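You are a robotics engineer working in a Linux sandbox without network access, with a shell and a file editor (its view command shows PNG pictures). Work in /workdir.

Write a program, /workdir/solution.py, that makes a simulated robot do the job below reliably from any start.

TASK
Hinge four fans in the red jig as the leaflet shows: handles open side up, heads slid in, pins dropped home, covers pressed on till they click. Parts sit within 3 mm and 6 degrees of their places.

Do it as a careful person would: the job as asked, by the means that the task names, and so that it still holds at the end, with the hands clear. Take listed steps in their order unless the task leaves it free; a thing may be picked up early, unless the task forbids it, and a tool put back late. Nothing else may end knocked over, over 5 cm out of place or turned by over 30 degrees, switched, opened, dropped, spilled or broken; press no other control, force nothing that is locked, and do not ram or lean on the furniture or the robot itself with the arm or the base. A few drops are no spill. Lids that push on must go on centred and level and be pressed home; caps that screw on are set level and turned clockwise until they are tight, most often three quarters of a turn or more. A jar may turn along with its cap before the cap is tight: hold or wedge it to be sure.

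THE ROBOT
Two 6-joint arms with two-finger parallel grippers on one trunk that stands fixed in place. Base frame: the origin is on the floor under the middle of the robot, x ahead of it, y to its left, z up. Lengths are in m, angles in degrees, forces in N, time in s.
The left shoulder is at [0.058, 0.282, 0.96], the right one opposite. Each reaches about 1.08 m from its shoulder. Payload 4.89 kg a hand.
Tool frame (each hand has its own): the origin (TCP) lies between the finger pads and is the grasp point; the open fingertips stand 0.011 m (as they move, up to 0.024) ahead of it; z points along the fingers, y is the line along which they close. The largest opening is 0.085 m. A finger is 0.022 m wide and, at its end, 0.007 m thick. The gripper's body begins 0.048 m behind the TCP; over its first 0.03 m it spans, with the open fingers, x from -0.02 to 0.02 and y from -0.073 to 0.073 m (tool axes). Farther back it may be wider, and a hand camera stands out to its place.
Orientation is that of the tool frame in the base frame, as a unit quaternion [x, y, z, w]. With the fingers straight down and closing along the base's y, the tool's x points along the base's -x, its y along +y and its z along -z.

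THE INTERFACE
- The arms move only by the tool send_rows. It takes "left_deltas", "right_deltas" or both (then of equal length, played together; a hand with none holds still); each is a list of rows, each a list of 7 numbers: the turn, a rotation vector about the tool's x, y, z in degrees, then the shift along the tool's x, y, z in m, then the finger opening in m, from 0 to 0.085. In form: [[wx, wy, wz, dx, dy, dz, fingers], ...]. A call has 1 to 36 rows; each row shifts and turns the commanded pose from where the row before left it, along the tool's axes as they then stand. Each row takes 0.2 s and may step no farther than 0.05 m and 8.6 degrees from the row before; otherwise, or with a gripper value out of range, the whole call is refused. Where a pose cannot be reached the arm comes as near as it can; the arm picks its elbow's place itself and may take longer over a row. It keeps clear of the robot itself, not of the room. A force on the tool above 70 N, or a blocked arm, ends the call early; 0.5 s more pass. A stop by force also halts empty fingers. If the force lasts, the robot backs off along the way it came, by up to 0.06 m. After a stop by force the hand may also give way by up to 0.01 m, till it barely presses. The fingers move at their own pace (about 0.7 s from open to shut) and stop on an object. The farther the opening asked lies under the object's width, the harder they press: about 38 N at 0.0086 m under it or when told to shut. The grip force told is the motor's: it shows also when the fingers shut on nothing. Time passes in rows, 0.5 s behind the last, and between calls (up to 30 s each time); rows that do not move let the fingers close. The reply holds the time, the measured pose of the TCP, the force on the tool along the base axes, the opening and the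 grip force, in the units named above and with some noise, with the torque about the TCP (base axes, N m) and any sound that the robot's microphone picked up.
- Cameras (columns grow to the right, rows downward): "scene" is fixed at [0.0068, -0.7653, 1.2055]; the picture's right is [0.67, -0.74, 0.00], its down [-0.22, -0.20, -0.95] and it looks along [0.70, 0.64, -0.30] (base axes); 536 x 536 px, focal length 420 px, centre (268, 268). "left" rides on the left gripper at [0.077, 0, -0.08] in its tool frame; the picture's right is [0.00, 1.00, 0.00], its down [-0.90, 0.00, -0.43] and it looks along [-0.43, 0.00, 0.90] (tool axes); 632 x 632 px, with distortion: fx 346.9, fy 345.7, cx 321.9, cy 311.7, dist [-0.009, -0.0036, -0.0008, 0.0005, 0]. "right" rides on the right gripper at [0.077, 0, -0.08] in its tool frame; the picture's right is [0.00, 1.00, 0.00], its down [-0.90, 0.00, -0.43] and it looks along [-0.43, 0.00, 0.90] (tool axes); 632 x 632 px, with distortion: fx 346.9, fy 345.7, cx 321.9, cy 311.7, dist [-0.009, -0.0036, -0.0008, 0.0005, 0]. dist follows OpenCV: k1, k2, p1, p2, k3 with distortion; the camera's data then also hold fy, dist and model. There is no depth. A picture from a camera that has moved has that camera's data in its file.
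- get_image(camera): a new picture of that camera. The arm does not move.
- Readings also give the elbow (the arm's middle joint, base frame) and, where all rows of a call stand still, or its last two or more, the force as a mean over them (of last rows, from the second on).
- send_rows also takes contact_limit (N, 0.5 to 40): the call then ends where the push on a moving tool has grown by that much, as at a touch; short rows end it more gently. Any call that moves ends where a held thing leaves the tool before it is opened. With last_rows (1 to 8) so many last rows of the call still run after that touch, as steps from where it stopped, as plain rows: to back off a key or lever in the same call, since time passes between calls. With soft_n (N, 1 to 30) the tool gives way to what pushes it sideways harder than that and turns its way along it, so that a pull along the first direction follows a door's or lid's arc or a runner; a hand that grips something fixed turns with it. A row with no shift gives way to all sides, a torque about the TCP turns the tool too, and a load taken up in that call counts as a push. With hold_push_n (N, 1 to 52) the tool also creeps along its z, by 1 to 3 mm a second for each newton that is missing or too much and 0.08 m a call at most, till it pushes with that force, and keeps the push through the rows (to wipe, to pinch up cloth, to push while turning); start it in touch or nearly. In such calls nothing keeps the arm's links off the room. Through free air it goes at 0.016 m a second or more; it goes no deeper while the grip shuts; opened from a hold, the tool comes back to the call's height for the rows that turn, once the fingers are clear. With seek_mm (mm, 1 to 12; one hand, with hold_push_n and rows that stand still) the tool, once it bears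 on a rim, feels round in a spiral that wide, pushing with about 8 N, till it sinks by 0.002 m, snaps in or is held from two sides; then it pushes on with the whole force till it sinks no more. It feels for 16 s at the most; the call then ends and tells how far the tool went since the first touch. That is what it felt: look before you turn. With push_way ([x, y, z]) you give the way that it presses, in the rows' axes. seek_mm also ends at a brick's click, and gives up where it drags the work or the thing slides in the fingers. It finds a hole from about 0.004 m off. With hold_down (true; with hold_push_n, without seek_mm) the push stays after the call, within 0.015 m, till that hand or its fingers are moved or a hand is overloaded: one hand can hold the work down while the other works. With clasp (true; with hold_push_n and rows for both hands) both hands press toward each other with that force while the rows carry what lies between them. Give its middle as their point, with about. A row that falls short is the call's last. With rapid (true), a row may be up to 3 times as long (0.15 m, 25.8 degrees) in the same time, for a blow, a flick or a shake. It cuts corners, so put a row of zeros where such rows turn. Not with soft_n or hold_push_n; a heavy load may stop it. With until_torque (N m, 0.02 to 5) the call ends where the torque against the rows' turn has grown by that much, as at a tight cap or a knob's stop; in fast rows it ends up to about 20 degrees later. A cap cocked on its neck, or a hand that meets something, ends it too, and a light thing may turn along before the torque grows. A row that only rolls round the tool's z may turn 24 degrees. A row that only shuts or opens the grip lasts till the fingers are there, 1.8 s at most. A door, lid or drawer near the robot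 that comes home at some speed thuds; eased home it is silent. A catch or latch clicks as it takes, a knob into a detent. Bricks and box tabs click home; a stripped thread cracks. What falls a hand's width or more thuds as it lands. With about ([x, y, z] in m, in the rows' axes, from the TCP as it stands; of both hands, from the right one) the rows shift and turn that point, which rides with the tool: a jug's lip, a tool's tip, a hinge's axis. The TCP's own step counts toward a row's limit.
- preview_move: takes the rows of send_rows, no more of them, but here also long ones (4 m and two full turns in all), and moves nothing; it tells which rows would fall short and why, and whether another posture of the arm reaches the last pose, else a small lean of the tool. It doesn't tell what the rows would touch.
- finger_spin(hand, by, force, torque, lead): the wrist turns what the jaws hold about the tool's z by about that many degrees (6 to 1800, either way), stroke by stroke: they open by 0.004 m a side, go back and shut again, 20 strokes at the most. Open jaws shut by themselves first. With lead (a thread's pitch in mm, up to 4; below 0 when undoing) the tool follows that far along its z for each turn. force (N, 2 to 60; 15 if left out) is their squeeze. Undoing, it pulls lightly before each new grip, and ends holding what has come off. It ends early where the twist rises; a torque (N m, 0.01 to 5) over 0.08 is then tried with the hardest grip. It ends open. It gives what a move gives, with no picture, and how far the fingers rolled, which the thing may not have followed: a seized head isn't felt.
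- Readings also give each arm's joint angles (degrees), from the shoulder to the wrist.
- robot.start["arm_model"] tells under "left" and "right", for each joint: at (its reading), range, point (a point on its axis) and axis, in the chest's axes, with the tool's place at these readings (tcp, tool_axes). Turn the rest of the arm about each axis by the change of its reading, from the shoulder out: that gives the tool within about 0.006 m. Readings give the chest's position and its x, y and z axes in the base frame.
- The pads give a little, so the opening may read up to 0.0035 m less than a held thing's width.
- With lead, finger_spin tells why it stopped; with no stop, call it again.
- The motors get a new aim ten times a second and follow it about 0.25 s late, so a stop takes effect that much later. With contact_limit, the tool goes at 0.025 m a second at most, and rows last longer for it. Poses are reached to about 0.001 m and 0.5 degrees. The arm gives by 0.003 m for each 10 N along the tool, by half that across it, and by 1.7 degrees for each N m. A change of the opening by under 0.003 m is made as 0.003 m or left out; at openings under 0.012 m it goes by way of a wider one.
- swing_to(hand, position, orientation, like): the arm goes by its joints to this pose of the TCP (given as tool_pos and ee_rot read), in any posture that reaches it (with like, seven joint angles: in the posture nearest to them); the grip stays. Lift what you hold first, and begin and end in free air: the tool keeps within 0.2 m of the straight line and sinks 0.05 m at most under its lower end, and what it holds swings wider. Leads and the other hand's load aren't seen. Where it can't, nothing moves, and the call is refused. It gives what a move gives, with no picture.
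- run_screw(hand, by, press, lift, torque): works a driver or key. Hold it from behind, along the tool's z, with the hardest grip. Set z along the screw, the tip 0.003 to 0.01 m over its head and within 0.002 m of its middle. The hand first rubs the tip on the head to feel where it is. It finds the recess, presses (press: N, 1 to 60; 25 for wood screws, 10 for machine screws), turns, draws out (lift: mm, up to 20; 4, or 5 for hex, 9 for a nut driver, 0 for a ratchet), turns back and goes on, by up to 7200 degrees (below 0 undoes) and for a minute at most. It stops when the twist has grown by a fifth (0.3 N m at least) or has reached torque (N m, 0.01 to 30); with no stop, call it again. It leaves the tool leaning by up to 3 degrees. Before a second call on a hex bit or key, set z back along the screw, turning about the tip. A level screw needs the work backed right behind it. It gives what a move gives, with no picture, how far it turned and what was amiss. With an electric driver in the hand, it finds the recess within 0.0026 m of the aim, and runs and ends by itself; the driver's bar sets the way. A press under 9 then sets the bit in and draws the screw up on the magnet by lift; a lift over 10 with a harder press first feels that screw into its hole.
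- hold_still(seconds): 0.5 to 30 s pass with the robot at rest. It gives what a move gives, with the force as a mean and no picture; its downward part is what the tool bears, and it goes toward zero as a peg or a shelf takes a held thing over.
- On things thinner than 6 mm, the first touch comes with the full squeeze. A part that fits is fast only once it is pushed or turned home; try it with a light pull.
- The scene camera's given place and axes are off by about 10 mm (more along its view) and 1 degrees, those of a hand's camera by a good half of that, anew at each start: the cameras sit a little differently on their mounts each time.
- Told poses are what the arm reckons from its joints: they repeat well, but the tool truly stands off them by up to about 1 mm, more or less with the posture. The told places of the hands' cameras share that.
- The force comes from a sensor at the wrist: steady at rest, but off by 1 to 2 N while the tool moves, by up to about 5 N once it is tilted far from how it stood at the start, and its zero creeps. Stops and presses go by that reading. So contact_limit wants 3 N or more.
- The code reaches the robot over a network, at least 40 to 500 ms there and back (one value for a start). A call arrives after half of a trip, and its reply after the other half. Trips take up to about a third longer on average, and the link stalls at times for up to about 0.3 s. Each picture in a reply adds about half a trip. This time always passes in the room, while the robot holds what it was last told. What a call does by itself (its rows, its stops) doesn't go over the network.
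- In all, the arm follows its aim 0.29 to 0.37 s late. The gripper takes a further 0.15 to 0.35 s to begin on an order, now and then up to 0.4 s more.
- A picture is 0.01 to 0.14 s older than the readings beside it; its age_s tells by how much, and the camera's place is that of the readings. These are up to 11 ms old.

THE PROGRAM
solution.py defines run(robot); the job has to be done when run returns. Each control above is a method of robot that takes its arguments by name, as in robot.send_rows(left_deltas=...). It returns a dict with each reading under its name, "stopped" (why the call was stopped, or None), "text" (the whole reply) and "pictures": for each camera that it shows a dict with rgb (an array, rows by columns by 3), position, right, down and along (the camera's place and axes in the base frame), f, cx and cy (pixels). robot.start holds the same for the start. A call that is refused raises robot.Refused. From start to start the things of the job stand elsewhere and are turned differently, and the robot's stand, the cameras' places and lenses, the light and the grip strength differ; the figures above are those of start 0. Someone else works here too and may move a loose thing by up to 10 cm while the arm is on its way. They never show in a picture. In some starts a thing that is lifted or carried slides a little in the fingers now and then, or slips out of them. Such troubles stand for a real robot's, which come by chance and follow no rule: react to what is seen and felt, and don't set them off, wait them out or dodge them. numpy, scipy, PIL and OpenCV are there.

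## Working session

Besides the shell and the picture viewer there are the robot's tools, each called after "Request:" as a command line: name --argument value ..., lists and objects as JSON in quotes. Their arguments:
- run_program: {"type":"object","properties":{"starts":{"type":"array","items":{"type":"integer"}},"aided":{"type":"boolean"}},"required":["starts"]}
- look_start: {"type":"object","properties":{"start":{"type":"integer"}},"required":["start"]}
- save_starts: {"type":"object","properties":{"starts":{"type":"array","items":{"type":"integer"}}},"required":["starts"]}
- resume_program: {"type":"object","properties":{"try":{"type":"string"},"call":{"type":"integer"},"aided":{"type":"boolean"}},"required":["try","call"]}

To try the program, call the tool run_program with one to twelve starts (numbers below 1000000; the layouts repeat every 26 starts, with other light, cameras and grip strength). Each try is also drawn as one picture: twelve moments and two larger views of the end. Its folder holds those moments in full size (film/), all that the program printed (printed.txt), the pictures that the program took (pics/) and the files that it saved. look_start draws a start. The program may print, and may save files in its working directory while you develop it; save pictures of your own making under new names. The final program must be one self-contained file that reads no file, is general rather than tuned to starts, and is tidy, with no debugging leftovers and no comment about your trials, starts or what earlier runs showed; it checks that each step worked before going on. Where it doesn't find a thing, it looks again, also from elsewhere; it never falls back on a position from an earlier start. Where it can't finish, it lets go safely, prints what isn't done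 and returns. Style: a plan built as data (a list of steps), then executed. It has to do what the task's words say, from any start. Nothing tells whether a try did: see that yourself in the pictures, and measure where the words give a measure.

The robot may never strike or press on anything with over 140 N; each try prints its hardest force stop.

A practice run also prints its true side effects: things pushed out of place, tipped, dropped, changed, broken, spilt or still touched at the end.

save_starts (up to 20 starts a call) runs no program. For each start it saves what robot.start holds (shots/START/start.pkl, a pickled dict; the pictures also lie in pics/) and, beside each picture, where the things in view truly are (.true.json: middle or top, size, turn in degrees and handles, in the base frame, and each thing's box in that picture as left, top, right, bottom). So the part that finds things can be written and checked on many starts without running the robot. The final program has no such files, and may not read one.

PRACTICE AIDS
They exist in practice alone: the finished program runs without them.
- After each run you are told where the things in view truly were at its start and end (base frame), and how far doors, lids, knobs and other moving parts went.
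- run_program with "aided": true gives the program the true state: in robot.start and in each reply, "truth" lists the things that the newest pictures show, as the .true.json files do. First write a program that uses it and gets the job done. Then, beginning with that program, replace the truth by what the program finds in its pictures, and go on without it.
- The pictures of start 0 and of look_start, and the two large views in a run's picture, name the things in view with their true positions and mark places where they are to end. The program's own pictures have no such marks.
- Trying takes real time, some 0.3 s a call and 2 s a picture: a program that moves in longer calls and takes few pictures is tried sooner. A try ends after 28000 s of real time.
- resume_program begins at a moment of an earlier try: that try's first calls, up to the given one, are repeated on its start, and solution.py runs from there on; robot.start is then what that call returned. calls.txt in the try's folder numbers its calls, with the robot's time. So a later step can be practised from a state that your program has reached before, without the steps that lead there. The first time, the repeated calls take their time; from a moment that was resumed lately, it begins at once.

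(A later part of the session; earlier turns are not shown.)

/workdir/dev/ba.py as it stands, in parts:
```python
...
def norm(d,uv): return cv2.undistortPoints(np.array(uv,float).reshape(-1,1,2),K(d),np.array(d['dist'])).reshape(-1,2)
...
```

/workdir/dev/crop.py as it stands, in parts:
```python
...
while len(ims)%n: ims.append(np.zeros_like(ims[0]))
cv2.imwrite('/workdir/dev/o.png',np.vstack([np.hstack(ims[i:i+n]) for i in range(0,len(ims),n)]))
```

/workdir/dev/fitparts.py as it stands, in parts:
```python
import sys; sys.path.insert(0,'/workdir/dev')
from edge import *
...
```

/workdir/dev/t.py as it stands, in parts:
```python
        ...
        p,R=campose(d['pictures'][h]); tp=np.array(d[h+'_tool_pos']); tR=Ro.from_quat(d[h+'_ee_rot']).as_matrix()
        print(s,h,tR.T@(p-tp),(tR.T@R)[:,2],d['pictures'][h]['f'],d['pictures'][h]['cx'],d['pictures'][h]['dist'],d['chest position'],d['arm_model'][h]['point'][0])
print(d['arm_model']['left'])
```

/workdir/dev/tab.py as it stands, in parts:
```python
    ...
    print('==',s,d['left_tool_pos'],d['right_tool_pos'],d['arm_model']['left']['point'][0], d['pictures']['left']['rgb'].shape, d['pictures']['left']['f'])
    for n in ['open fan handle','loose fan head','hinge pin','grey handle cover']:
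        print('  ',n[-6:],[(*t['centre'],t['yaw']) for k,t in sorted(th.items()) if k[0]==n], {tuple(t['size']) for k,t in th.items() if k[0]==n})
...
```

```bash
cd /workdir; python3 dev/fitjig.py 2>&1 | head -5; mkdir -p src; cat > src/a_geometry.py <<'E'
"""Hinge four fans in the red jig: handles in, heads slid on, pins dropped, covers pressed on.

Lengths are in millimetres and angles in degrees; a pose is a 4 x 4 matrix in the base frame.
"""
from collections import namedtuple
from itertools import product

import cv2
import numpy as np
from scipy.optimize import least_squares
from scipy.spatial.transform import Rotation


class Trouble(Exception):
    """A step did not work."""


# ---------------------------------------------------------------------------- geometry

X, Y, Z = np.eye(3)
NONE = np.zeros(3)
DOWN = np.diag([-1.0, 1.0, -1.0, 1.0])


def frame(position=NONE, rotvec=NONE):
    """The pose with this position and rotation vector."""
    pose = np.eye(4)
    pose[:3, :3] = cv2.Rodrigues(np.radians(np.array(rotvec, float)))[0]
    pose[:3, 3] = position
    return pose


def shift(x=0.0, y=0.0, z=0.0):
    return frame((x, y, z))


def turn(axis, angle):
    return frame(NONE, axis * angle)


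def inverse(pose):
    return np.linalg.inv(pose)


def apply(pose, points):
    """Points carried by a pose, or by each of a stack of poses."""
    moved = np.asarray(points, float) @ np.swapaxes(pose[..., :3, :3], -1, -2)
    return moved + (pose[:, None, :3, 3] if pose.ndim == 3 else pose[:3, 3])


def twist(pose):
    """Position and rotation vector of a pose, as six numbers."""
    return np.r_[pose[:3, 3], Rotation.from_matrix(pose[:3, :3]).as_rotvec(degrees=True)]


def apart(a, b):
    """Distance and angle between two poses."""
    step = twist(inverse(a) @ b)
    return np.linalg.norm(step[:3]), np.linalg.norm(step[3:])


def unit(vectors):
    return vectors / np.maximum(np.linalg.norm(vectors, axis=-1, keepdims=True), 1e-9)


def wrap(angle):
    return (angle + 180.0) % 360.0 - 180.0


def heading(pose):
    return np.degrees(np.arctan2(pose[1, 0], pose[0, 0]))


def pointing(yaw=0.0, tilt=0.0):
    """Tool axes with the fingers down, turned by yaw and tilted to point away from the camera's side."""
    return turn(Z, yaw) @ turn(Y, -tilt) @ DOWN


class Box:
    """A box between two corners, given in the frame of a pose."""

    def __init__(self, low, high, pose=np.eye(4)):
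        self.low, self.high = np.minimum(low, high).astype(float), np.maximum(low, high).astype(float)
        self.pose, self.back = pose, inverse(pose)

    def moved(self, pose, margin=0.0):
        return Box(self.low - margin, self.high + margin, pose @ self.pose)

    def corners(self):
        return apply(self.pose, list(product(*zip(self.low, self.high))))

    def distance(self, points):
        """Distance of points from the box, below zero inside."""
        local = apply(self.back, points)
        out = np.maximum(self.low - local, local - self.high)
        return np.linalg.norm(np.maximum(out, 0), axis=-1) + np.minimum(out.max(-1), 0)

    def hides(self, eye, points):
        """Which of the points lie behind the box, seen from the eye."""
        local = apply(self.back, points)
        ray = apply(self.back, eye) - local + 1e-9
        a, b = (self.low - local) / ray, (self.high - local) / ray
        enter, leave = np.minimum(a, b).max(-1), np.maximum(a, b).min(-1)
        return (leave > np.maximum(enter, 0.005)) & (enter < 1)


E
cat > src/b_shapes.py <<'E'
# ---------------------------------------------------------------------------- the things' shapes

FRONT, BACK, GRAZING, ALWAYS = (0.18, 2), (-2, -0.03), (-0.05, 0.05), (-2, 2)


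class Shape:
    """What a camera sees of a thing: points on its edges, in the thing's own frame.

    Each point has the edge's direction (none on a curved face, where the edge is the
    skyline) and the way to the brighter side (none if unknown). It shows while the cosine
    between its face's normal and the way to the camera lies within its limits.
    """

    def __init__(self, layer, solids, screens=()):
        self.layer, self.solids, self.screens = layer, list(solids), list(screens)
        self.table = np.zeros((0, 14))

    def add(self, points, along, bright, face=NONE, limits=ALWAYS):
        columns = [np.broadcast_to(c, (len(points), 3)) for c in (points, along, bright, face)]
        self.table = np.vstack([self.table, np.hstack(columns + [np.tile(limits, (len(points), 1))])])

    def line(self, a, b, count, *looks):
        a, b = np.array(a, float), np.array(b, float)
        self.add(a + np.outer((np.arange(count) + 0.5) / count, b - a), unit(b - a), *looks)

    def seen_from(self, eye):
        """Points, their edges' directions and bright sides that show from the eye."""
        points, along, bright, face, limits = np.split(self.table, [3, 6, 9, 12], axis=1)
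        ray = unit(eye - points)
        cosine = (ray * face).sum(1)
        shown = (cosine > limits[:, 0]) & (cosine < limits[:, 1])
        along = np.where(along.any(1, keepdims=True), along, np.cross(face, ray))
        points, along, bright = points[shown], along[shown], bright[shown]
        free = np.ones(len(points), bool)
        for box in self.screens:
            free &= ~box.hides(eye, points)
        return points[free], along[free], bright[free]


def arc(centre, radius, count, start=0.0, end=360.0, u=X, v=Y):
    """Points, directions and outward normals along an arc in the plane of u and v."""
    angle = np.radians(start + (end - start) * (np.arange(count) + 0.5) / count)[:, None]
    out = np.cos(angle) * u + np.sin(angle) * v
    return np.array(centre) + radius * out, np.cos(angle) * v - np.sin(angle) * u, out


def stadium(half_length, radius, z, count=16):
    """The same round a bar with half-round ends."""
    straight = half_length - radius
    pieces = [arc((straight, 0, z), radius, 10, -90, 90), arc((-straight, 0, z), radius, 10, 90, 270)]
    for side in (1, -1):
        points = np.outer(np.linspace(-straight, straight, count), X) + (0, side * radius, z)
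        pieces.append((points, np.tile(X, (count, 1)), np.tile(side * Y, (count, 1))))
    return [np.vstack(piece) for piece in zip(*pieces)]


LANES = (135.0, 45.0, -45.0, -135.0)     # pocket centres along the jig's y
PLATE = Box((-65.6, -184.5, 0), (143.4, 184.5, 6))
POCKET_FLOOR, WALL_TOP = 15.0, 28.0
HANDLE_TOP, HINGE_X = 39.3, 46.0         # the handle's top face and its pin hole
LUG_HOLE = np.array([-42.5, 4.6, 8.0])   # from the middle of the head's drum
DRUM = 28.0
PIN_LENGTH = 32.0


def jig_shape():
    """Origin on the bench under the middle of the pockets, x towards the rails."""
    walls = []
    for y in LANES:
        walls += [Box((-64, y + s * 11, 0), (57, y + s * 20, WALL_TOP)) for s in (1, -1)]
        walls += [Box((-64, y - 20, 0), (-57, y + 20, WALL_TOP)), Box((57, y - 20, 0), (61, y + 20, 22)),
                  Box((63, y + 23.5, 0), (142, y + 29.5, 16)), Box((63, y - 32.5, 0), (142, y - 38.5, 16))]
    jig = Shape('red', [PLATE] + walls, [wall.moved(np.eye(4), -0.6) for wall in walls])
    (near, right, _), (far, left, top) = PLATE.low, PLATE.high
    jig.line((near, right, top), (near, left, top), 30, X, -X, BACK)
    jig.line((far, right, top), (far, left, top), 30, -X, X, BACK)
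    for s in (1, -1):
        jig.line((near, s * left, top), (far, s * left, top), 20, -s * Y, s * Y, BACK)
    for y in LANES:
        for s in (1, -1):
            for offset, z, *looks in ((20, WALL_TOP, Z, s * Y, FRONT), (20, WALL_TOP, -s * Y, s * Y, BACK),
                                      (20, top, s * Y, s * Y, FRONT), (11, 26.5, Z, -s * Y, FRONT)):
                jig.line((-57, y + s * offset, z), (57, y + s * offset, z), 10, *looks)
            jig.line((57, y + s * 13, WALL_TOP), (57, y + s * 20, WALL_TOP), 2, -X)
            inner, outer = y - 4.5 + s * 28, y - 4.5 + s * 34
            for offset, z, *looks in ((outer, 16, Z, s * Y, FRONT), (outer, top, s * Y, s * Y, FRONT),
                                      (inner, 14.5, Z, -s * Y, FRONT), (inner, top, -s * Y, -s * Y, FRONT)):
                jig.line((63, offset, z), (142, offset, z), 6, *looks)
        for x, half, z, *looks in ((-64.1, 20, WALL_TOP, X), (-64.1, 20, top, -X, -X, FRONT),
                                   (-57, 10, 26.5, Z, X, FRONT), (61, 20, 22, -X), (61, 20, top, X, X, FRONT)):
            jig.line((x, y - half, z), (x, y + half, z), 6, *looks)
    return jig


def handle_shape():
    """Origin under its middle, x towards the fork, z to the open side."""
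    handle = Shape('grey', [Box((-56.5, -10.5, 0), (56.5, 10.5, HANDLE_TOP))])
    points, along, out = stadium(56.4, 10.5, HANDLE_TOP)
    handle.add(points, along, -out, out, BACK)
    handle.add(points, along, Z, out, FRONT)
    points, along, out = stadium(56.4, 10.5, 0.5, 10)
    handle.add(points, along, Z, out, FRONT)
    handle.add(*arc((HINGE_X, 0, HANDLE_TOP), 3.9, 16), Z, FRONT)
    for s in (1, -1):
        handle.line((-50.9, s * 4.3, HANDLE_TOP), (15, s * 4.3, HANDLE_TOP), 12, s * Y, Z, FRONT)
    handle.line((-50.9, -3, HANDLE_TOP), (-50.9, 3, HANDLE_TOP), 4, -X, Z, FRONT)
    handle.line((15, -3, HANDLE_TOP), (15, 3, HANDLE_TOP), 4, X, Z, FRONT)
    return handle


def head_shape():
    """Origin in the middle of the drum, which lies along y; the lug points along -x."""
    x, y, z = LUG_HOLE
    head = Shape('grey', [Box((-DRUM, -27.5, -DRUM), (DRUM, 27.5, DRUM)), Box((-50.2, y - 7.6, -z), (-20, y + 7.6, z))],
                 [Box((-19, -27, -19), (19, 27, 19), turn(Y, angle)) for angle in (0, 30, 60)]
                 + [Box((-47, y - 8, -z), (-20, y + 8, z - 0.5))])
    for along_drum in np.linspace(-16, 16, 9):
        points, _, out = arc((0, along_drum, 0), DRUM + 0.2, 72, u=X, v=Z)
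        head.add(points, NONE, -out, out, GRAZING)
    points, along, out = arc((0, 20.1, 0), DRUM + 0.2, 36, u=X, v=Z)
    head.add(points, along, -Y, out, (0.3, 2))
    for s, radius, end in ((1, 26.4, 27.6), (-1, 24.9, -26.9)):
        points, along, out = arc((0, end, 0), radius, 36, u=X, v=Z)
        head.add(points, along, -s * Y, s * Y, BACK)
    head.add(*arc(LUG_HOLE, 2.5, 14), Z, FRONT)
    sides = [(np.outer(np.linspace(x, -31, 5), X) + (0, y + s * 7.6, z), np.tile(X, (5, 1)), np.tile(s * Y, (5, 1)))
             for s in (1, -1)]
    for points, along, out in sides + [arc(LUG_HOLE, 7.6, 14, 90, 270)]:
        head.add(points, along, -out, out, BACK)
        head.add(points, along, Z, out, FRONT)
        head.add(points - 2 * z * Z, along, Z, out, FRONT)
    return head


def cover_shape():
    """Origin in the middle of its top face."""
    cover = Shape('grey', [Box((-56.5, -10.5, -3), (56.5, 10.5, 0))])
    points, along, out = stadium(55.9, 10.2, 0.0)
    cover.add(points, along, -out, out, BACK)
    points, along, out = stadium(55.9, 10.2, -2.4)
    cover.add(points, along, Z, out, (0.05, 2))
    return cover


JIG, HANDLE, HEAD, COVER = jig_shape(), handle_shape(), head_shape(), cover_shape()


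E
cat > src/c_vision.py <<'E'
# ---------------------------------------------------------------------------- pictures

def fingertip(gap):
    """How far the fingertips stand ahead of the TCP at this opening."""
    return np.sqrt(57.5 ** 2 - (gap / 2 - 5.5) ** 2) - 33.0


def finger_boxes(gap):
    """Boxes round the fingers and their links, in the tool frame."""
    inner, tip = gap / 2, fingertip(gap)
    spans = (((-12, inner, tip - 38), (12, inner + 13, tip + 0.5)),
             ((-15, inner - 1, tip - 62), (15, inner + 33, tip - 33)),
             ((-21, max(inner - 16, 3), -90), (21, inner + 15, tip - 37)),
             ((-13, inner + 19, -95), (13, max(inner + 33, 64), tip - 44)))
    return [Box(np.multiply(low, (1, s, 1)), np.multiply(high, (1, s, 1))) for low, high in spans for s in (1, -1)]


class View:
    """One picture of a hand's camera."""

    def __init__(self, picture, arm):
        axes = np.column_stack([picture['right'], picture['down'], picture['along']])
        self.told = frame(1000 * np.array(picture['position']), Rotation.from_matrix(axes).as_rotvec(degrees=True))
        self.arm, self.gap, self.rgb = arm, arm.width, np.asarray(picture['rgb'])
        self.focal = np.array([picture['f'], picture.get('fy', picture['f'])])
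        self.centre = np.array([picture['cx'], picture['cy']])
        self.lens = np.array(picture.get('dist', np.zeros(5)), float)
        self.layers = {}

    @property
    def pose(self):
        return self.told @ self.arm.mount_error

    @property
    def tool(self):
        return self.told @ inverse(self.arm.mount)

    def project(self, points):
        pose = self.pose
        local = (points - pose[:3, 3]) @ pose[:3, :3]
        depth = np.maximum(local[..., 2], 1e-3)
        x, y = np.clip(local[..., 0] / depth, -2, 2), np.clip(local[..., 1] / depth, -2, 2)
        k1, k2, p1, p2, k3 = self.lens
        r2 = x * x + y * y
        gain = 1 + r2 * (k1 + r2 * (k2 + r2 * k3))
        bent = np.stack([x * gain + 2 * p1 * x * y + p2 * (r2 + 2 * x * x),
                         y * gain + 2 * p2 * x * y + p1 * (r2 + 2 * y * y)], -1)
        return bent * self.focal + self.centre

    def shows(self, points, screens=()):
        """Which of the points lie in the picture, with neither the fingers nor a screen before them."""
        pixels, tool, eye = self.project(points), self.tool, self.pose[:3, 3]
        shown = ((pixels > 6) & (pixels < np.array(self.rgb.shape[1::-1]) - 7)).all(-1)
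        for box in [box.moved(tool) for box in finger_boxes(self.gap)] + list(screens):
            shown &= ~box.hides(eye, points)
        return shown

    def layer(self, name):
        """One number for each pixel."""
        if name not in self.layers:
            red, green, blue = cv2.split(self.rgb.astype(np.float32))
            if name == 'red':
                layer = red
            elif name == 'grey':
                layer = (red + green + blue) / 3
            elif name == 'redness':
                layer = np.clip((red - np.maximum(green, blue)) / (red + 25) * 5 - 0.6, 0, 1)
            else:
                layer = np.full_like(red, 1.0)
                for box in finger_boxes(self.gap):
                    outline = self.project(box.moved(self.tool, 2.0).corners()).astype(np.int32)
                    cv2.fillConvexPoly(layer, cv2.convexHull(outline), 0.0)
            self.layers[name] = layer
        return self.layers[name]

    def sample(self, name, pixels):
        pixels = pixels.astype(np.float32)
        return cv2.remap(self.layer(name), pixels[..., 0], pixels[..., 1], cv2.INTER_LINEAR)

    def edges(self, shape, pose, screens=()):
        """The shape's edge points that show, with their pixels, normals in the picture and bright sides."""
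        points, along, bright = shape.seen_from(apply(inverse(pose), self.pose[:3, 3]))
        points, along, bright = apply(pose, points), along @ pose[:3, :3].T, bright @ pose[:3, :3].T
        shown = self.shows(points, screens)
        points, along, bright = points[shown], along[shown], bright[shown]
        pixels = self.project(points)
        normals = unit(self.project(points + 0.1 * along) - pixels) @ np.array([[0.0, 1.0], [-1.0, 0.0]])
        sides = np.sign(((self.project(points + 0.1 * bright) - pixels) * normals).sum(1))
        return points, pixels, normals, sides

    def nearest_edges(self, name, pixels, normals, sides, reach):
        """Offset and contrast of the best brightness step along each normal."""
        steps = np.arange(-reach - 1, reach + 1.01, 0.5)
        line = pixels[:, None] + steps[:, None] * normals[:, None]
        across = (normals[:, ::-1] * (1, -1))[:, None]
        spots = [(line + k * across).astype(np.float32) for k in (-1, 0, 1)]
        profile = sum(cv2.remap(self.layer(name), s[..., 0], s[..., 1], cv2.INTER_CUBIC) for s in spots) / 3
        slope = profile[:, 2:] - profile[:, :-2]
        slope = np.where(sides[:, None] == 0, np.abs(slope), slope * sides[:, None])
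        before, at, after = slope[:, :-2], slope[:, 1:-1], slope[:, 2:]
        worth = np.where((at >= before) & (at > after), np.sqrt(np.maximum(at, 0)), 0)
        worth = worth * np.exp(-0.5 * (steps[2:-2] / reach) ** 2)
        best = np.arange(len(pixels)), worth.argmax(1)
        bend = np.minimum(before[best] - 2 * at[best] + after[best], -1e-6)
        offsets = steps[2:-2][best[1]] + np.clip(0.25 * (before[best] - after[best]) / bend, -0.5, 0.5)
        return offsets, np.where(worth[best] > 0, at[best], 0)


Fit = namedtuple('Fit', 'pose score count')
LEAST_CONTRAST = 4.0


def fit(shape, pose, views, slack, reaches=(4, 3, 2, 1.5, 1.5), screens=()):
    """Move the shape until its edges lie on those in the pictures.

    slack tells how far it may be off, along and about its own axes. The score is the share
    of its edge points that then have an edge under them.
    """
    start, stiffness = pose, 1 / np.maximum(slack, 1e-3) ** 2
    score = count = 0
    for reach in reaches:
        slopes, offsets, found = [np.zeros((0, 6))], [np.zeros(0)], [np.zeros(0, bool)]
        for view in views:
            points, pixels, normals, sides = view.edges(shape, pose, screens)
            if not len(points):
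                continue
            offset, contrast = view.nearest_edges(shape.layer, pixels, normals, sides, reach)
            pull = np.stack([((view.project(points + 0.1 * axis) - pixels) * normals).sum(1) * 10
                             for axis in pose[:3, :3].T], 1)
            slopes.append(np.hstack([pull, np.radians(np.cross(apply(inverse(pose), points), pull))]))
            offsets.append(offset)
            found.append(contrast > LEAST_CONTRAST)
        slopes, offsets, found = np.vstack(slopes), np.concatenate(offsets), np.concatenate(found)
        drift, step = twist(inverse(start) @ pose), np.zeros(6)
        for width in (1.0, 0.5, 0.25, 0.2, 0.2):
            weights = found / (1 + ((offsets - slopes @ step) / (width * reach)) ** 2)
            step = np.linalg.solve(slopes.T @ (slopes * weights[:, None]) + np.diag(stiffness),
                                   slopes.T @ (weights * offsets) - stiffness * drift)
        pose = pose @ frame(step[:3], step[3:])
        count = len(offsets)
        score = (found & (np.abs(offsets - slopes @ step) < 0.7)).sum() / max(count, 20)
    return Fit(pose, score, count)


def grid(*axes):
    """Small moves: all combinations of the given values along and about x, y and z."""
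    values = np.array(list(product(*axes)), float)
    moves = np.tile(np.eye(4), (len(values), 1, 1))
    moves[:, :3, :3] = Rotation.from_rotvec(values[:, 3:], degrees=True).as_matrix()
    moves[:, :3, 3] = values[:, :3]
    return moves


def span(reach, step):
    return np.arange(-reach, reach + 1e-6, step)


def hunt(shape, pose, views, moves, blur=2.0, screens=()):
    """The pose after that one of the moves which lays the shape best on the pictures' edges."""
    total = np.zeros(len(moves))
    for view in views:
        points, _, normals, sides = view.edges(shape, pose, screens)
        if not len(points):
            continue
        few = slice(None, None, 1 + len(points) // 250)
        soft = cv2.GaussianBlur(view.layer(shape.layer), (0, 0), blur)
        pixels = view.project(apply(pose @ moves, apply(inverse(pose), points[few]))).astype(np.float32)
        slope = sum(cv2.remap(cv2.Sobel(soft, -1, 1 - k, k, scale=blur / 8), pixels[..., 0], pixels[..., 1],
                              cv2.INTER_LINEAR) * normals[few, k] for k in (0, 1))
        total += np.tanh(np.where(sides[few] == 0, np.abs(slope), slope * sides[few]) / 12).sum(1)
    return pose @ moves[total.argmax()]


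class Plan:
    """A level sheet of square cells, onto which pictures are laid."""

    def __init__(self, middle, half_x, half_y, cell):
        self.cell = cell
        x, y = np.meshgrid(span(half_x, cell), span(half_y, cell))
        self.points = np.stack([x, y, 0 * x], -1) + middle

    def laid(self, view, name):
        """The layer seen from straight above, and where the picture has it."""
        pixels = view.project(self.points)
        return view.sample(name, pixels), view.sample('free', pixels) > 0.99


def rotated(pattern, angle):
    middle = (np.array(pattern.shape[::-1]) - 1) / 2
    return cv2.warpAffine(pattern, cv2.getRotationMatrix2D(tuple(middle), -angle, 1), pattern.shape[::-1])


E
cat > src/d_arm.py <<'E'
# ---------------------------------------------------------------------------- the arms

UPPER_ARM, FOREARM, SIDEWAYS, WRIST, HAND = 425.0, 392.0, 134.0, 100.0, 242.0
FULL_STRETCH = 809.0      # shoulder to wrist, short of a straight elbow
OPEN = 85.0


def hand_balls(gap):
    """Balls (x, y, z, radius) that fill the gripper, its camera and its flange, in the tool frame."""
    inner, tip = gap / 2, fingertip(gap)
    finger = [(x, inner + 3.5, tip - 3.2, 3.6) for x in (-7.8, -2.6, 2.6, 7.8)]
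    finger += [(x, inner + 6, tip - back, 6) for x in (-6, 0, 6) for back in (12, 19, 26, 33)]
    finger += [(x, inner + out, tip - back, 9) for x in (-5, 5) for out, back in ((9, 42), (17, 46), (24, 51))]
    finger += [(x, inner + 7, tip - 45, 7) for x in (-13, 13)]
    finger += [(0, 0.5 * inner + 36, tip - 64, 14), (0, 55, -78, 17), (0, 20, -72, 22)]
    body = [(0, 0, z, 40) for z in range(-95, -245, -25)]
    body += [(x, y, z, 15) for x, z in ((81, -88), (86, -99), (65, -108), (48, -115)) for y in (-4, 4)]
    body += [(-42, y, z, 18) for y in (-6, 6) for z in (-92, -104)]
    return np.array(finger + [(x, -y, z, r) for x, y, z, r in finger] + body, float)


class Arm:
    """One arm: where it can go, how it gets there, and what it last felt."""

    def __init__(self, robot, name):
        self.robot, self.name, self.side = robot, name, 1 if name == 'left' else -1
        self.base = 1000 * np.add(robot.start['chest position'], robot.start['arm_model'][name]['point'][0])
        self.read(robot.start)
        self.aim, self.gap = self.pose, min(self.width, OPEN)
        self.mount, self.mount_error = None, np.eye(4)
        self.home = shift(self.base[0] + 420, self.base[1], self.base[2] + 170) @ pointing()
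        self.jig = None

    def read(self, reply):
        own = {key[len(self.name) + 1:]: value for key, value in reply.items() if key.startswith(self.name)}
        self.pose = frame(1000 * np.array(own['tool_pos']), Rotation.from_quat(own['ee_rot']).as_rotvec(degrees=True))
        self.width, self.force = 1000 * own['grip_width'], np.array(own['ft_force'])
        self.stopped, self.text = reply['stopped'], reply['text']

    def joints(self, poses):
        """For a stack of tool poses: the reach to spare (below zero: none), and balls that fill the links."""
        z = poses[:, :3, 2]
        centre = poses[:, :3, 3] - HAND * z - self.base
        radius = np.sqrt(np.maximum(centre[:, 0] ** 2 + centre[:, 1] ** 2 - SIDEWAYS ** 2, 1.0))
        azimuth = np.arctan2(centre[:, 1], centre[:, 0]) + self.side * np.arctan2(SIDEWAYS, radius)
        left = np.stack([-np.sin(azimuth), np.cos(azimuth), 0 * azimuth], 1)
        link = unit(np.cross(z, left))
        inner = centre - WRIST * link
        outer = inner + self.side * SIDEWAYS * left
        stretch = np.linalg.norm(outer, axis=1, keepdims=True)
        share = np.minimum((stretch ** 2 + UPPER_ARM ** 2 - FOREARM ** 2) / (2 * stretch), UPPER_ARM)
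        elbow = unit(outer) * share + np.cross(unit(outer), left) * np.sqrt(UPPER_ARM ** 2 - share ** 2)
        roll = np.degrees(np.arccos(np.clip(-(poses[:, :3, 0] * link).sum(1), -1, 1)))
        spare = np.min([FULL_STRETCH - stretch[:, 0], stretch[:, 0] - 250, 20 * (171 - roll)], 0)
        links = ((elbow, outer, 12, 42), (outer + self.side * 15 * left, inner, 5, 44), (inner, centre, 4, 44))
        balls = [np.c_[self.base + a + k * (b - a), np.full(len(poses), size)]
                 for a, b, count, size in links for k in np.linspace(0, 1, count)]
        return spare, np.stack(balls, 1)

    def spare_reach(self, *poses):
        return self.joints(np.array(poses))[0].min()

    def clearance(self, poses, gap, obstacles):
        """For each pose, the least distance of arm and hand from the obstacles."""
        poses, hand = np.array(poses), hand_balls(gap)
        links = self.joints(poses)[1]
        points = np.concatenate([apply(poses, hand[:, :3]), links[..., :3]], 1)
        sizes = np.r_[hand[:, 3], links[0, :, 3]]
        least = np.full(points.shape[:2], 99.0)
        for box in obstacles:
            corners = box.corners()
            near = ((points > corners.min(0) - 70) & (points < corners.max(0) + 70)).all(-1)
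            if near.any():
                least[near] = np.minimum(least[near], box.distance(points[near]))
        return (least - sizes).min(1)

    def between(self, a, b, step=40.0):
        """Poses on the straight way from a to b, with the hand rolling the way round that its joint allows."""
        ends = []
        for pose in (a, b):
            lean = unit(np.cross(-Z, pose[:3, 2])) * np.degrees(np.arccos(np.clip(-pose[2, 2], -1, 1)))
            out = pose[:3, 3] - HAND * pose[:3, 2] - self.base
            ahead = np.degrees(np.arctan2(out[1], out[0]) + self.side * SIDEWAYS / np.hypot(*out[:2]))
            ends.append(np.r_[pose[:3, 3], lean, ahead + wrap(heading(frame(NONE, -lean) @ pose @ DOWN) - ahead)])
        change = ends[1] - ends[0]
        count = int(max(np.linalg.norm(change[:3]) / step, np.linalg.norm(change[3:]) / 7.5)) + 1
        states = [ends[0] + change * (k + 1) / count for k in range(count)]
        return [frame(state[:3], state[3:6]) @ pointing(state[6]) for state in states]

    def drawn_in(self, pose, least=0.0):
        """The pose moved towards the arm's base: by least, and on until it is within reach."""
        inward = unit((self.base - pose[:3, 3]) * (1, 1, 0))
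        poses = np.tile(pose, (40, 1, 1))
        poses[:, :3, 3] += np.outer(least + 8.0 * np.arange(40), inward)
        return poses[np.argmax(self.joints(poses)[0] > 0)]

    def route(self, start, goal, gap, obstacles):
        """A free way from start to goal, or None."""
        needed = min(12.0, self.clearance([start, goal], gap, obstacles).min() - 0.5)
        low = min(start[2, 3], goal[2, 3])
        for rise, inward in ((0, 0), (50, 0), (110, 0), (50, 90), (110, 90), (190, 0), (190, 120), (280, 0), (280, 200)):
            lifted = [self.drawn_in(shift(z=max(low + rise - end[2, 3], 0)) @ end, inward) for end in (start, goal)]
            stations = [start] + lifted * bool(rise) + [goal]
            legs = [pose for a, b in zip(stations, stations[1:]) if max(apart(a, b)) > 0.01
                    for pose in self.between(a, b, 25.0)]
            way = [self.drawn_in(pose) for pose in legs[:-1]] + [goal]
            if self.spare_reach(*way) > 0 and self.clearance(way, gap, obstacles).min() > needed:
                return way
        return None

    def play(self, poses, rest=0, **options):
        """Send the tool through the poses; False if the move was stopped on the way."""
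        rows, aim = [], self.aim
        for pose in poses:
            distance, angle = apart(aim, pose)
            for part in [pose] if distance < 48 and angle < 8.4 else self.between(aim, pose):
                step = twist(inverse(aim) @ part)
                rows.append([*map(float, step[3:]), *map(float, step[:3] / 1000), self.gap / 1000])
                aim = part
        rows += [[0.0] * 6 + [self.gap / 1000]] * rest
        for first in range(0, len(rows), 36):
            self.read(self.robot.send_rows(**{self.name + '_deltas': rows[first:first + 36]}, **options))
            if self.stopped:
                self.aim = self.pose
                return False
        self.aim = aim
        return True

    def slide(self, goal, step=20.0, rest=0, **options):
        return self.play(self.between(self.aim, goal, step), rest, **options)

    def set_fingers(self, gap):
        self.gap = float(np.clip(gap, 0, OPEN))
        return self.play([], rest=3)

    def travel(self, goal, obstacles, rest=2):
        """Go to the goal through free air."""
        way = self.route(self.aim, goal, self.gap, obstacles)
        if way is None:
            raise Trouble(f'the {self.name} arm finds no free way')
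        if not self.play(way, rest) or apart(self.pose, goal)[0] > 5:
            self.aim = self.pose
            raise Trouble(f'the {self.name} arm was held up: {self.stopped}')

    def look(self):
        view = View(self.robot.get_image(camera=self.name)['pictures'][self.name], self)
        if self.mount is None:
            self.mount = inverse(self.pose) @ view.told
        self.pose = view.tool
        return view

    def viewpoint(self, target, distance, yaw=0.0, tilt=0.0):
        """The tool pose from which the camera looks at the target."""
        turned = pointing(yaw, tilt)
        camera = turned @ self.mount
        return shift(*(target - distance * camera[:3, 2] - camera[:3, 3])) @ turned


E
```

```text
n 6590 median 0.089
{'xa': -65.6, 'xb': 143.34, 'yw': 184.31, 'zp': 6.26, 'zq': 15.22, 'x0': -64.22, 'x1': -57.06, 'x2': 56.99, 'x3': 61.0, 'wi': 10.98, 'wo': 20.06, 'zt': 28.17, 'zc': 26.57, 'zf': 22.18, 'ra': 62.93, 'rb': 142.14, 'l0': 23.46, 'l1': 29.53, 'r0': -32.47, 'r1': -38.56, 'zr': 16.08, 'zrc': 14.61}
pose [ 0.8094 -0.1705  0.76  ] [ 0.0393 -0.0264 -0.0633] mount [-0.1306 -3.535   5.012   0.0862  0.0655  0.1491] per view rms [0.0837 0.0566 0.1    0.0084 0.011  0.0072]
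{0: (359, 0.13), 1: (180, 0.16), 2: (252, 0.11), 3: (477, 0.08), 4: (742, 0.07), 5: (476, 0.09), 6: (594, 0.09), 7: (556, 0.07), 8: (224, 0.16), 9: (444, 0.14), 10: (20, 0.21), 11: (117, 0.08), 12: (31, 0.08), 13: (128, 0.13), 14: (415, 0.12), 16: (285, 0.08), 17: (297, 0.06), 18: (364, 0.07), 19: (343, 0.07), 20: (115, 0.11), 21: (171, 0.12)}
```

```bash
cd /workdir; sed -i 's/^class Plan:/class Sheet:/' src/c_vision.py; cat > src/e_find.py <<'E'
# ---------------------------------------------------------------------------- finding things

BENCH = 760.0             # about the height of the bench; the jig then tells it exactly


def spot_jig(views):
    """Where the red plate roughly lies, or None."""
    sheet = Sheet((800, -100, BENCH + 12), 500, 700, 5.0)
    votes = sum((2 * red - 1) * seen for red, seen in (sheet.laid(view, 'redness') for view in views))
    x, y = np.meshgrid(span(250, sheet.cell), span(250, sheet.cell))
    half = (PLATE.high - PLATE.low) / 2
    edge = np.maximum(np.abs(x) - half[0], np.abs(y) - half[1])
    pattern = np.select([edge < 0, edge < 25], [1, -1]).astype(np.float32)
    tries = [(cv2.minMaxLoc(cv2.filter2D(np.sign(votes), -1, rotated(pattern, yaw))), yaw) for yaw in span(40, 2)]
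    (_, best, _, (column, row)), yaw = max(tries, key=lambda t: t[0][1])
    if best < 0.5 * np.abs(pattern).sum():
        return None
    return shift(*sheet.points[row, column, :2], BENCH) @ turn(Z, yaw) @ shift(-PLATE.low[0] - half[0])


def fit_jig_roughly(pose, view):
    """The jig in one picture, from a guess that may be a finger's width off."""
    pose = hunt(JIG, pose, [view], grid(span(18, 3), span(18, 3), span(16, 8), [0], [0], span(3, 1.5)), 3.0)
    pose = hunt(JIG, pose, [view], grid(span(4, 2), span(3, 1.5), span(6, 3), span(1, 1), span(1, 1), span(1, 0.5)))
    return fit(JIG, pose, [view], np.array([20, 20, 20, 2, 2, 4]), (5, 4, 3, 2, 1.5, 1.5))


def calibrate(arm, views, guess):
    """Find how the camera truly sits on the hand, as that which makes the jig stand still in all pictures."""
    fits = [(view, fit_jig_roughly(guess, view)) for view in views]
    fits = [(view, inverse(view.pose) @ found.pose) for view, found in fits if found.score > 0.5]
    if len(fits) < 4:
        return False
    corners = PLATE.corners()

    def misfit(x):
        jig = apply(guess @ frame(x[:3], x[3:6]), corners)
        gaps = [apply(view.told @ frame(x[6:9], x[9:]) @ seen, corners) - jig for view, seen in fits]
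        return np.r_[np.ravel(gaps), 0.02 * x[6:]]

    x = least_squares(misfit, least_squares(misfit, np.zeros(12)).x, loss='cauchy', f_scale=0.5).x
    arm.mount_error = frame(x[6:9], x[9:])
    jig = fit(JIG, guess @ frame(x[:3], x[3:6]), views, np.array([5, 5, 5, 1, 1, 1]), (2, 1.5, 1.5))
    arm.jig = jig.pose
    return jig.score > 0.5


E
cat > src/dev_common.py <<'E'
import pickle, builtins, time
np.set_printoptions(precision=2, suppress=True, linewidth=200)
_log = open('out.txt', 'w')
def say(*a): builtins.print(*a, file=_log, flush=True)
_views = []
_look = Arm.look
def _logged(self):
    v = _look(self); v.n = len(_views); _views.append(v); return v
Arm.look = _logged
def dump(**extra):
    pickle.dump(dict(views=[dict(told=v.told, arm=v.arm.name, gap=v.gap, rgb=v.rgb, focal=v.focal, centre=v.centre, lens=v.lens, mount=v.arm.mount, mount_error=v.arm.mount_error, jig=v.arm.jig, tag=getattr(v,'tag','')) for v in _views], **extra), open('views.pkl', 'wb'))
E
cat > src/dev_survey.py <<'E'
def run(robot):
    L, R = Arm(robot, 'left'), Arm(robot, 'right')
    bench = [Box((400,-2000,0),(2000,2000,BENCH+70))]
    for a in (L, R): a.travel(a.home, bench); a.look().tag = 'home'
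    R.travel(shift(620,-170,1120) @ pointing(), bench)
    v = R.look(); v.tag = 'first'
    jig = spot_jig([v]); f = fit_jig_roughly(jig, v); say('jig', twist(jig), twist(f.pose), f.score); jig = f.pose
    obs = bench + [Box((165,-300,0),(400,330,290), jig), Box((-100,520,0),(120,760,260), jig)]
    def shots(a, lst, tag):
        out = []
        for t, d, yaw, tilt in lst:
            T = a.viewpoint(apply(jig, t), d, yaw, tilt); T2 = a.drawn_in(T); c = a.clearance([T2], OPEN, obs)[0]
            say(a.name, tag, t, d, yaw, tilt, 'drawn', round(apart(T, T2)[0]), 'clear', round(c), 'tcp', T2[:3,3])
            if c < 10: continue
            try: a.travel(T2, obs)
            except Trouble as e: say(e); continue
            v = a.look(); v.tag = tag; out.append(v)
        return out
    for a in (R, L):
        s = a.side
        vs = shots(a, [((20,s*30,10),d,s*yaw,tilt) for d,yaw,tilt in ((300,0,0),(250,0,-20),(280,0,22),(260,45,0),(250,-40,5),(250,-90,5),(250,-130,5))], 'jig')
        t0 = time.time(); ok = calibrate(a, vs, jig); say(a.name, ok, twist(a.mount_error), a.jig is not None and twist(a.jig), time.time()-t0)
        if a is R:
            shots(a, [((-140,0,30),230,0,-15), ((-140,-60,30),200,0,10), ((0,-300,30),300,0,0), ((-30,-300,30),280,0,-20), ((60,-300,30),260,0,5), ((180,0,100),400,0,20)], 'zone')
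        else:
            shots(a, [((-80,330,20),300,0,-10), ((100,300,30),330,0,5), ((100,420,30),360,0,5), ((150,330,30),300,0,15), ((-40,450,30),370,0,0), ((100,330,30),300,-45,5), ((0,650,120),380,0,10), ((0,650,120),380,60,10)], 'zone')
        a.travel(a.home, obs)
    dump()
E
cat > build.sh <<'E'
#!/bin/bash
# build.sh [dev files...]: the program's parts, then any development hooks
cd /workdir; cat src/[a-z]_*.py > solution.py; cp solution.py dev/lib.py
for f in "$@"; do cat src/dev_$f.py >> solution.py; done
python3 -m py_compile solution.py && wc -l solution.py
E
chmod +x build.sh; ./build.sh common survey
cat > dev/off.py <<'E'
import sys,pickle,glob,json; sys.path.insert(0,'/workdir/dev')
from lib import *
np.set_printoptions(precision=2,suppress=True,linewidth=200)
class Rob:
    def __init__(s,n=0): s.start=pickle.load(open(f'/workdir/shots/{n%26}/start.pkl','rb'))
def load(run):
    d=pickle.load(open(glob.glob(f'/workdir/runs/{run}*/views.pkl')[0],'rb')); r=Rob(); arms={h:Arm(r,h) for h in('left','right')}; V=[]
    for n,e in enumerate(d['views']):
        v=View.__new__(View); a=arms[e['arm']]; a.mount,a.mount_error,a.jig=e['mount'],e['mount_error'],e['jig']
        rgb=e['rgb'] if e['rgb'].ndim==3 else cv2.imdecode(e['rgb'],1)
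        v.__dict__.update(told=e['told'],arm=a,gap=e['gap'],rgb=rgb,focal=e['focal'],centre=e['centre'],lens=e['lens'],layers={},tag=e['tag'],n=n); V.append(v)
    return V,arms,d
def truth(s):
    th={}
    for f in glob.glob(f'/workdir/shots/{s%26}/pics/*.true.json'):
        for t in json.load(open(f))['things']: th[(t['name'],tuple(t['centre']))]=t
    return {k:[(np.array(t['centre'])*1000,t['yaw']) for kk,t in sorted(th.items()) if kk[0]==n] for k,n in dict(handle='open fan handle',head='loose fan head',pin='hinge pin',cover='grey handle cover').items()}
def draw(v,items=(),s=1,crop=None,label=''):
    im=cv2.resize(v.rgb[:,:,::-1],None,fx=s,fy=s,interpolation=cv2.INTER_CUBIC); c=None
    for shape,pose in items:
        P,px,n,sd=v.edges(shape,pose)
        if not len(P): continue
        off,ct=v.nearest_edges(shape.layer,px,n,sd,1.5); c=px.mean(0) if c is None else c
        for q,o,k in zip(px,off,ct): cv2.circle(im,tuple(np.round(((q+.5)*s-.5)*16).astype(int)),14,(0,255,0) if abs(o)<.7 and k>4 else (0,0,255),-1,shift=4)
    if crop:
        if not np.isscalar(crop): c=v.project(np.array(crop[0],float)); crop=crop[1]
        c=np.clip(c if c is not None else (316,316),crop/2,632-crop/2); x,y=(c-crop/2).astype(int)*s; im=im[y:y+crop*s,x:x+crop*s]
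    im=im[::-1,::-1].copy(); cv2.putText(im,f'{v.n} {v.tag} {label}',(5,15),0,0.5,(0,255,255),1); return im
def mosaic(ims,n,size=None,out='/workdir/dev/o.png'):
    if size: ims=[cv2.resize(i,(size,size*i.shape[0]//i.shape[1]),interpolation=cv2.INTER_AREA) for i in ims]
    ims=list(ims)
    while len(ims)%n: ims.append(ims[0]*0)
    cv2.imwrite(out,np.vstack([np.hstack(ims[i:i+n]) for i in range(0,len(ims),n)]))
E
cat > dev/t.py <<'E'
from off import *
import time
for s in range(0,26,5):
    r=Rob(s)
    for h in('left','right'):
        a=Arm(r,h); sp,b=a.joints(a.pose[None]); t=time.time(); w=a.route(a.aim,a.home,85,[Box((400,-2000,0),(2000,2000,830))]); print(s,h,sp,b[0,0],r.start[h+'_elbow'],len(w),round(time.time()-t,3))
    a.mount=shift(77,0,-79.5)@turn(Y,-25.46)@turn(Z,90); v=View(r.start['pictures']['right'],a); print(twist(inverse(a.pose)@v.told),twist(a.mount))
    t=time.time(); j=spot_jig([v])
    if j is not None: f=fit_jig_roughly(j,v); print(twist(j),twist(f.pose),f.score,f.count,time.time()-t)
E
cd dev; python3 t.py
```

```text
689 solution.py
0 left [277.67] [  57.23  420.13 1385.09   42.  ] [0.0569, 0.4129, 1.385] 7 0.006
0 right [223.36] [ 119.29 -401.31 1380.55   42.  ] [0.117, -0.3952, 1.38] 13 0.009
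[ 76.64   0.31 -79.95 -19.95 -20.    88.4 ] [ 77.     0.   -79.5  -19.97 -19.97  88.38]
[ 806.1 -170.   760.     0.     0.     0. ] [ 793.41 -170.71  767.26   -0.06   -0.33    0.11] 0.6359832635983264 239 0.44920992851257324
5 left [264.29] [ 143.31  443.2  1376.11   42.  ] [0.145, 0.4359, 1.376] 8 0.006
5 right [221.] [ 125.63 -398.25 1379.34   42.  ] [0.1241, -0.3919, 1.3789] 13 0.008
[ 76.7    0.36 -79.5  -19.98 -20.14  88.38] [ 77.     0.   -79.5  -19.97 -19.97  88.38]
[ 791.1 -165.   760.     0.     0.     0. ] [ 793.51 -165.01  753.41    1.73   -4.3     0.78] 0.4796380090497738 221 0.31818580627441406
10 left [271.8] [  54.52  419.88 1384.86   42.  ] [0.055, 0.413, 1.3851] 7 0.005
10 right [254.93] [ 121.78 -401.57 1379.98   42.  ] [0.1201, -0.3948, 1.3798] 13 0.008
[ 77.4    0.56 -79.3  -19.95 -20.06  88.3 ] [ 77.     0.   -79.5  -19.97 -19.97  88.38]
[ 811.1 -170.   760.     0.     0.     0. ] [ 794.72 -172.87  768.39    1.06   -4.35    0.45] 0.5384615384615384 221 0.30124616622924805
15 left [198.1] [ 194.17  444.   1362.48   42.  ] [0.1949, 0.4369, 1.363] 10 0.006
15 right [185.01] [ 199.63 -422.23 1361.33   42.  ] [0.2, -0.4151, 1.361] 11 0.007
[ 77.1   -0.1  -79.3  -20.01 -20.03  88.47] [ 77.     0.   -79.5  -19.97 -19.97  88.38]
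[ 751.1 -270.   760.     0.     0.     0. ] [ 754.23 -274.91  771.98    0.17    0.27   -0.07] 0.8626198083067093 313 0.2631986141204834
20 left [254.19] [  91.02  422.74 1383.97   42.  ] [0.091, 0.4161, 1.3838] 7 0.005
20 right [192.62] [ 180.68 -412.75 1367.6    42.  ] [0.1801, -0.406, 1.3671] 11 0.007
[ 77.14  -0.1  -79.45 -20.06 -20.1   88.32] [ 77.     0.   -79.5  -19.97 -19.97  88.38]
[ 806.1 -225.   760.     0.     0.     0. ] [ 804.09 -225.73  758.14   -0.43   -0.98   -0.15] 0.6099290780141844 282 0.25539278984069824
25 left [239.09] [  -3.91  420.39 1380.18   42.  ] [-0.004, 0.4132, 1.3799] 6 0.005
25 right [184.46] [ 173.59 -381.54 1367.7    42.  ] [0.1722, -0.3749, 1.3681] 14 0.008
[ 76.7    0.5  -79.3  -20.   -19.97  88.47] [ 77.     0.   -79.5  -19.97 -19.97  88.38]
[ 751.1 -120.   760.     0.     0.     0. ] [ 750.54 -116.83  756.86    0.43   -0.29   -0.06] 0.6702127659574468 282 0.2579514980316162
```

Request:
run_program --starts '[0,5]'

```text
start 0: the program ran to its end; ended at 118 s after 64 calls; force stops 0; side effects: none; picture: runs/009_start0/film.png
truly, at the start (base frame, m): open fan handle middle [0.908, 0.061, 0.779], turned 168.0 degrees; loose fan head middle [0.781, -0.412, 0.792], turned -2.0 degrees; hinge pin middle [0.685, -0.184, 0.78], turned -80.0 degrees; open fan handle middle [0.914, 0.118, 0.779], turned 0.0 degrees; loose fan head middle [0.906, -0.418, 0.792], turned -2.0 degrees; hinge pin middle [0.691, -0.224, 0.78], turned -80.0 degrees; open fan handle middle [1.023, 0.201, 0.779], turned 62.0 degrees; loose fan head middle [0.778, -0.502, 0.792], turned -2.0 degrees; hinge pin middle [0.698, -0.263, 0.78], turned -80.0 degrees; open fan handle middle [0.918, 0.305, 0.779], turned 175.0 degrees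; loose fan head middle [0.902, -0.508, 0.792], turned -2.0 degrees; hinge pin middle [0.705, -0.303, 0.78], turned -80.0 degrees; grey handle cover middle [0.739, 0.076, 0.774], turned 2.0 degrees; grey handle cover middle [0.738, 0.127, 0.774], turned 2.0 degrees; grey handle cover middle [0.736, 0.178, 0.774], turned 2.0 degrees; grey handle cover middle [0.735, 0.229, 0.774], turned 1.0 degrees
truly, at the end (base frame, m): open fan handle middle [0.908, 0.061, 0.779], turned 168.0 degrees; loose fan head middle [0.781, -0.412, 0.792], turned -2.0 degrees; hinge pin middle [0.685, -0.184, 0.78], turned -80.0 degrees; open fan handle middle [0.914, 0.118, 0.779], turned 0.0 degrees; loose fan head middle [0.906, -0.418, 0.792], turned -2.0 degrees; hinge pin middle [0.691, -0.224, 0.78], turned -80.0 degrees; open fan handle middle [1.023, 0.201, 0.779], turned 62.0 degrees; loose fan head middle [0.778, -0.502, 0.792], turned -2.0 degrees; hinge pin middle [0.698, -0.263, 0.78], turned -80.0 degrees; open fan handle middle [0.918, 0.305, 0.779], turned 175.0 degrees; loose fan head middle [0.902, -0.508, 0.792], turned -2.0 degrees; hinge pin middle [0.705, -0.303, 0.78], turned -80.0 degrees; grey handle cover middle [0.739, 0.076, 0.774], turned 2.0 degrees; grey handle cover middle [0.738, 0.127, 0.774], turned 2.0 degrees; grey handle cover middle [0.736, 0.178, 0.774], turned 2.0 degrees; grey handle cover middle [0.735, 0.229, 0.774], turned 1.0 degrees
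truly, parts that move: kitchen scale tare button slides from 0 (shut) to 2 (open) mm: -0 at the start, -0 to -0 on the way, -0 at the end; spray bottle trigger turns from 0 (shut) to 20 (open) degrees: -0 at the start, -0 to -0 on the way, -0 at the end

start 5: the program ran to its end; ended at 112 s after 64 calls; force stops 0; side effects: none; picture: runs/009_start5/film.png
truly, at the start (base frame, m): open fan handle middle [0.889, 0.073, 0.779], turned 7.0 degrees; loose fan head middle [0.726, -0.44, 0.792], turned 6.0 degrees; hinge pin middle [0.665, -0.122, 0.78], turned -87.0 degrees; open fan handle middle [0.879, 0.249, 0.779], turned -33.0 degrees; loose fan head middle [0.85, -0.427, 0.792], turned 6.0 degrees; hinge pin middle [0.667, -0.162, 0.78], turned -87.0 degrees; open fan handle middle [0.889, 0.134, 0.779], turned -3.0 degrees; loose fan head middle [0.735, -0.53, 0.792], turned 6.0 degrees; hinge pin middle [0.669, -0.202, 0.78], turned -87.0 degrees; open fan handle middle [1.032, 0.227, 0.779], turned 112.0 degrees; loose fan head middle [0.86, -0.516, 0.792], turned 6.0 degrees; hinge pin middle [0.671, -0.242, 0.78], turned -87.0 degrees; grey handle cover middle [0.754, 0.103, 0.774], turned 2.0 degrees; grey handle cover middle [0.752, 0.154, 0.774], turned 3.0 degrees; grey handle cover middle [0.75, 0.205, 0.774], turned 3.0 degrees; grey handle cover middle [0.748, 0.256, 0.774], turned 1.0 degrees
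truly, at the end (base frame, m): open fan handle middle [0.889, 0.073, 0.779], turned 7.0 degrees; loose fan head middle [0.726, -0.44, 0.792], turned 6.0 degrees; hinge pin middle [0.665, -0.122, 0.78], turned -87.0 degrees; open fan handle middle [0.879, 0.249, 0.779], turned -33.0 degrees; loose fan head middle [0.85, -0.427, 0.792], turned 6.0 degrees; hinge pin middle [0.667, -0.162, 0.78], turned -87.0 degrees; open fan handle middle [0.889, 0.134, 0.779], turned -3.0 degrees; loose fan head middle [0.735, -0.53, 0.792], turned 6.0 degrees; hinge pin middle [0.669, -0.202, 0.78], turned -87.0 degrees; open fan handle middle [1.032, 0.227, 0.779], turned 112.0 degrees; loose fan head middle [0.86, -0.516, 0.792], turned 6.0 degrees; hinge pin middle [0.671, -0.242, 0.78], turned -87.0 degrees; grey handle cover middle [0.754, 0.103, 0.774], turned 2.0 degrees; grey handle cover middle [0.752, 0.154, 0.774], turned 3.0 degrees; grey handle cover middle [0.75, 0.205, 0.774], turned 3.0 degrees; grey handle cover middle [0.748, 0.256, 0.774], turned 1.0 degrees
truly, parts that move: kitchen scale tare button slides from 0 (shut) to 2 (open) mm: -0 at the start, -0 to -0 on the way, -0 at the end; spray bottle trigger turns from 0 (shut) to 20 (open) degrees: -0 at the start, -0 to -0 on the way, -0 at the end
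```

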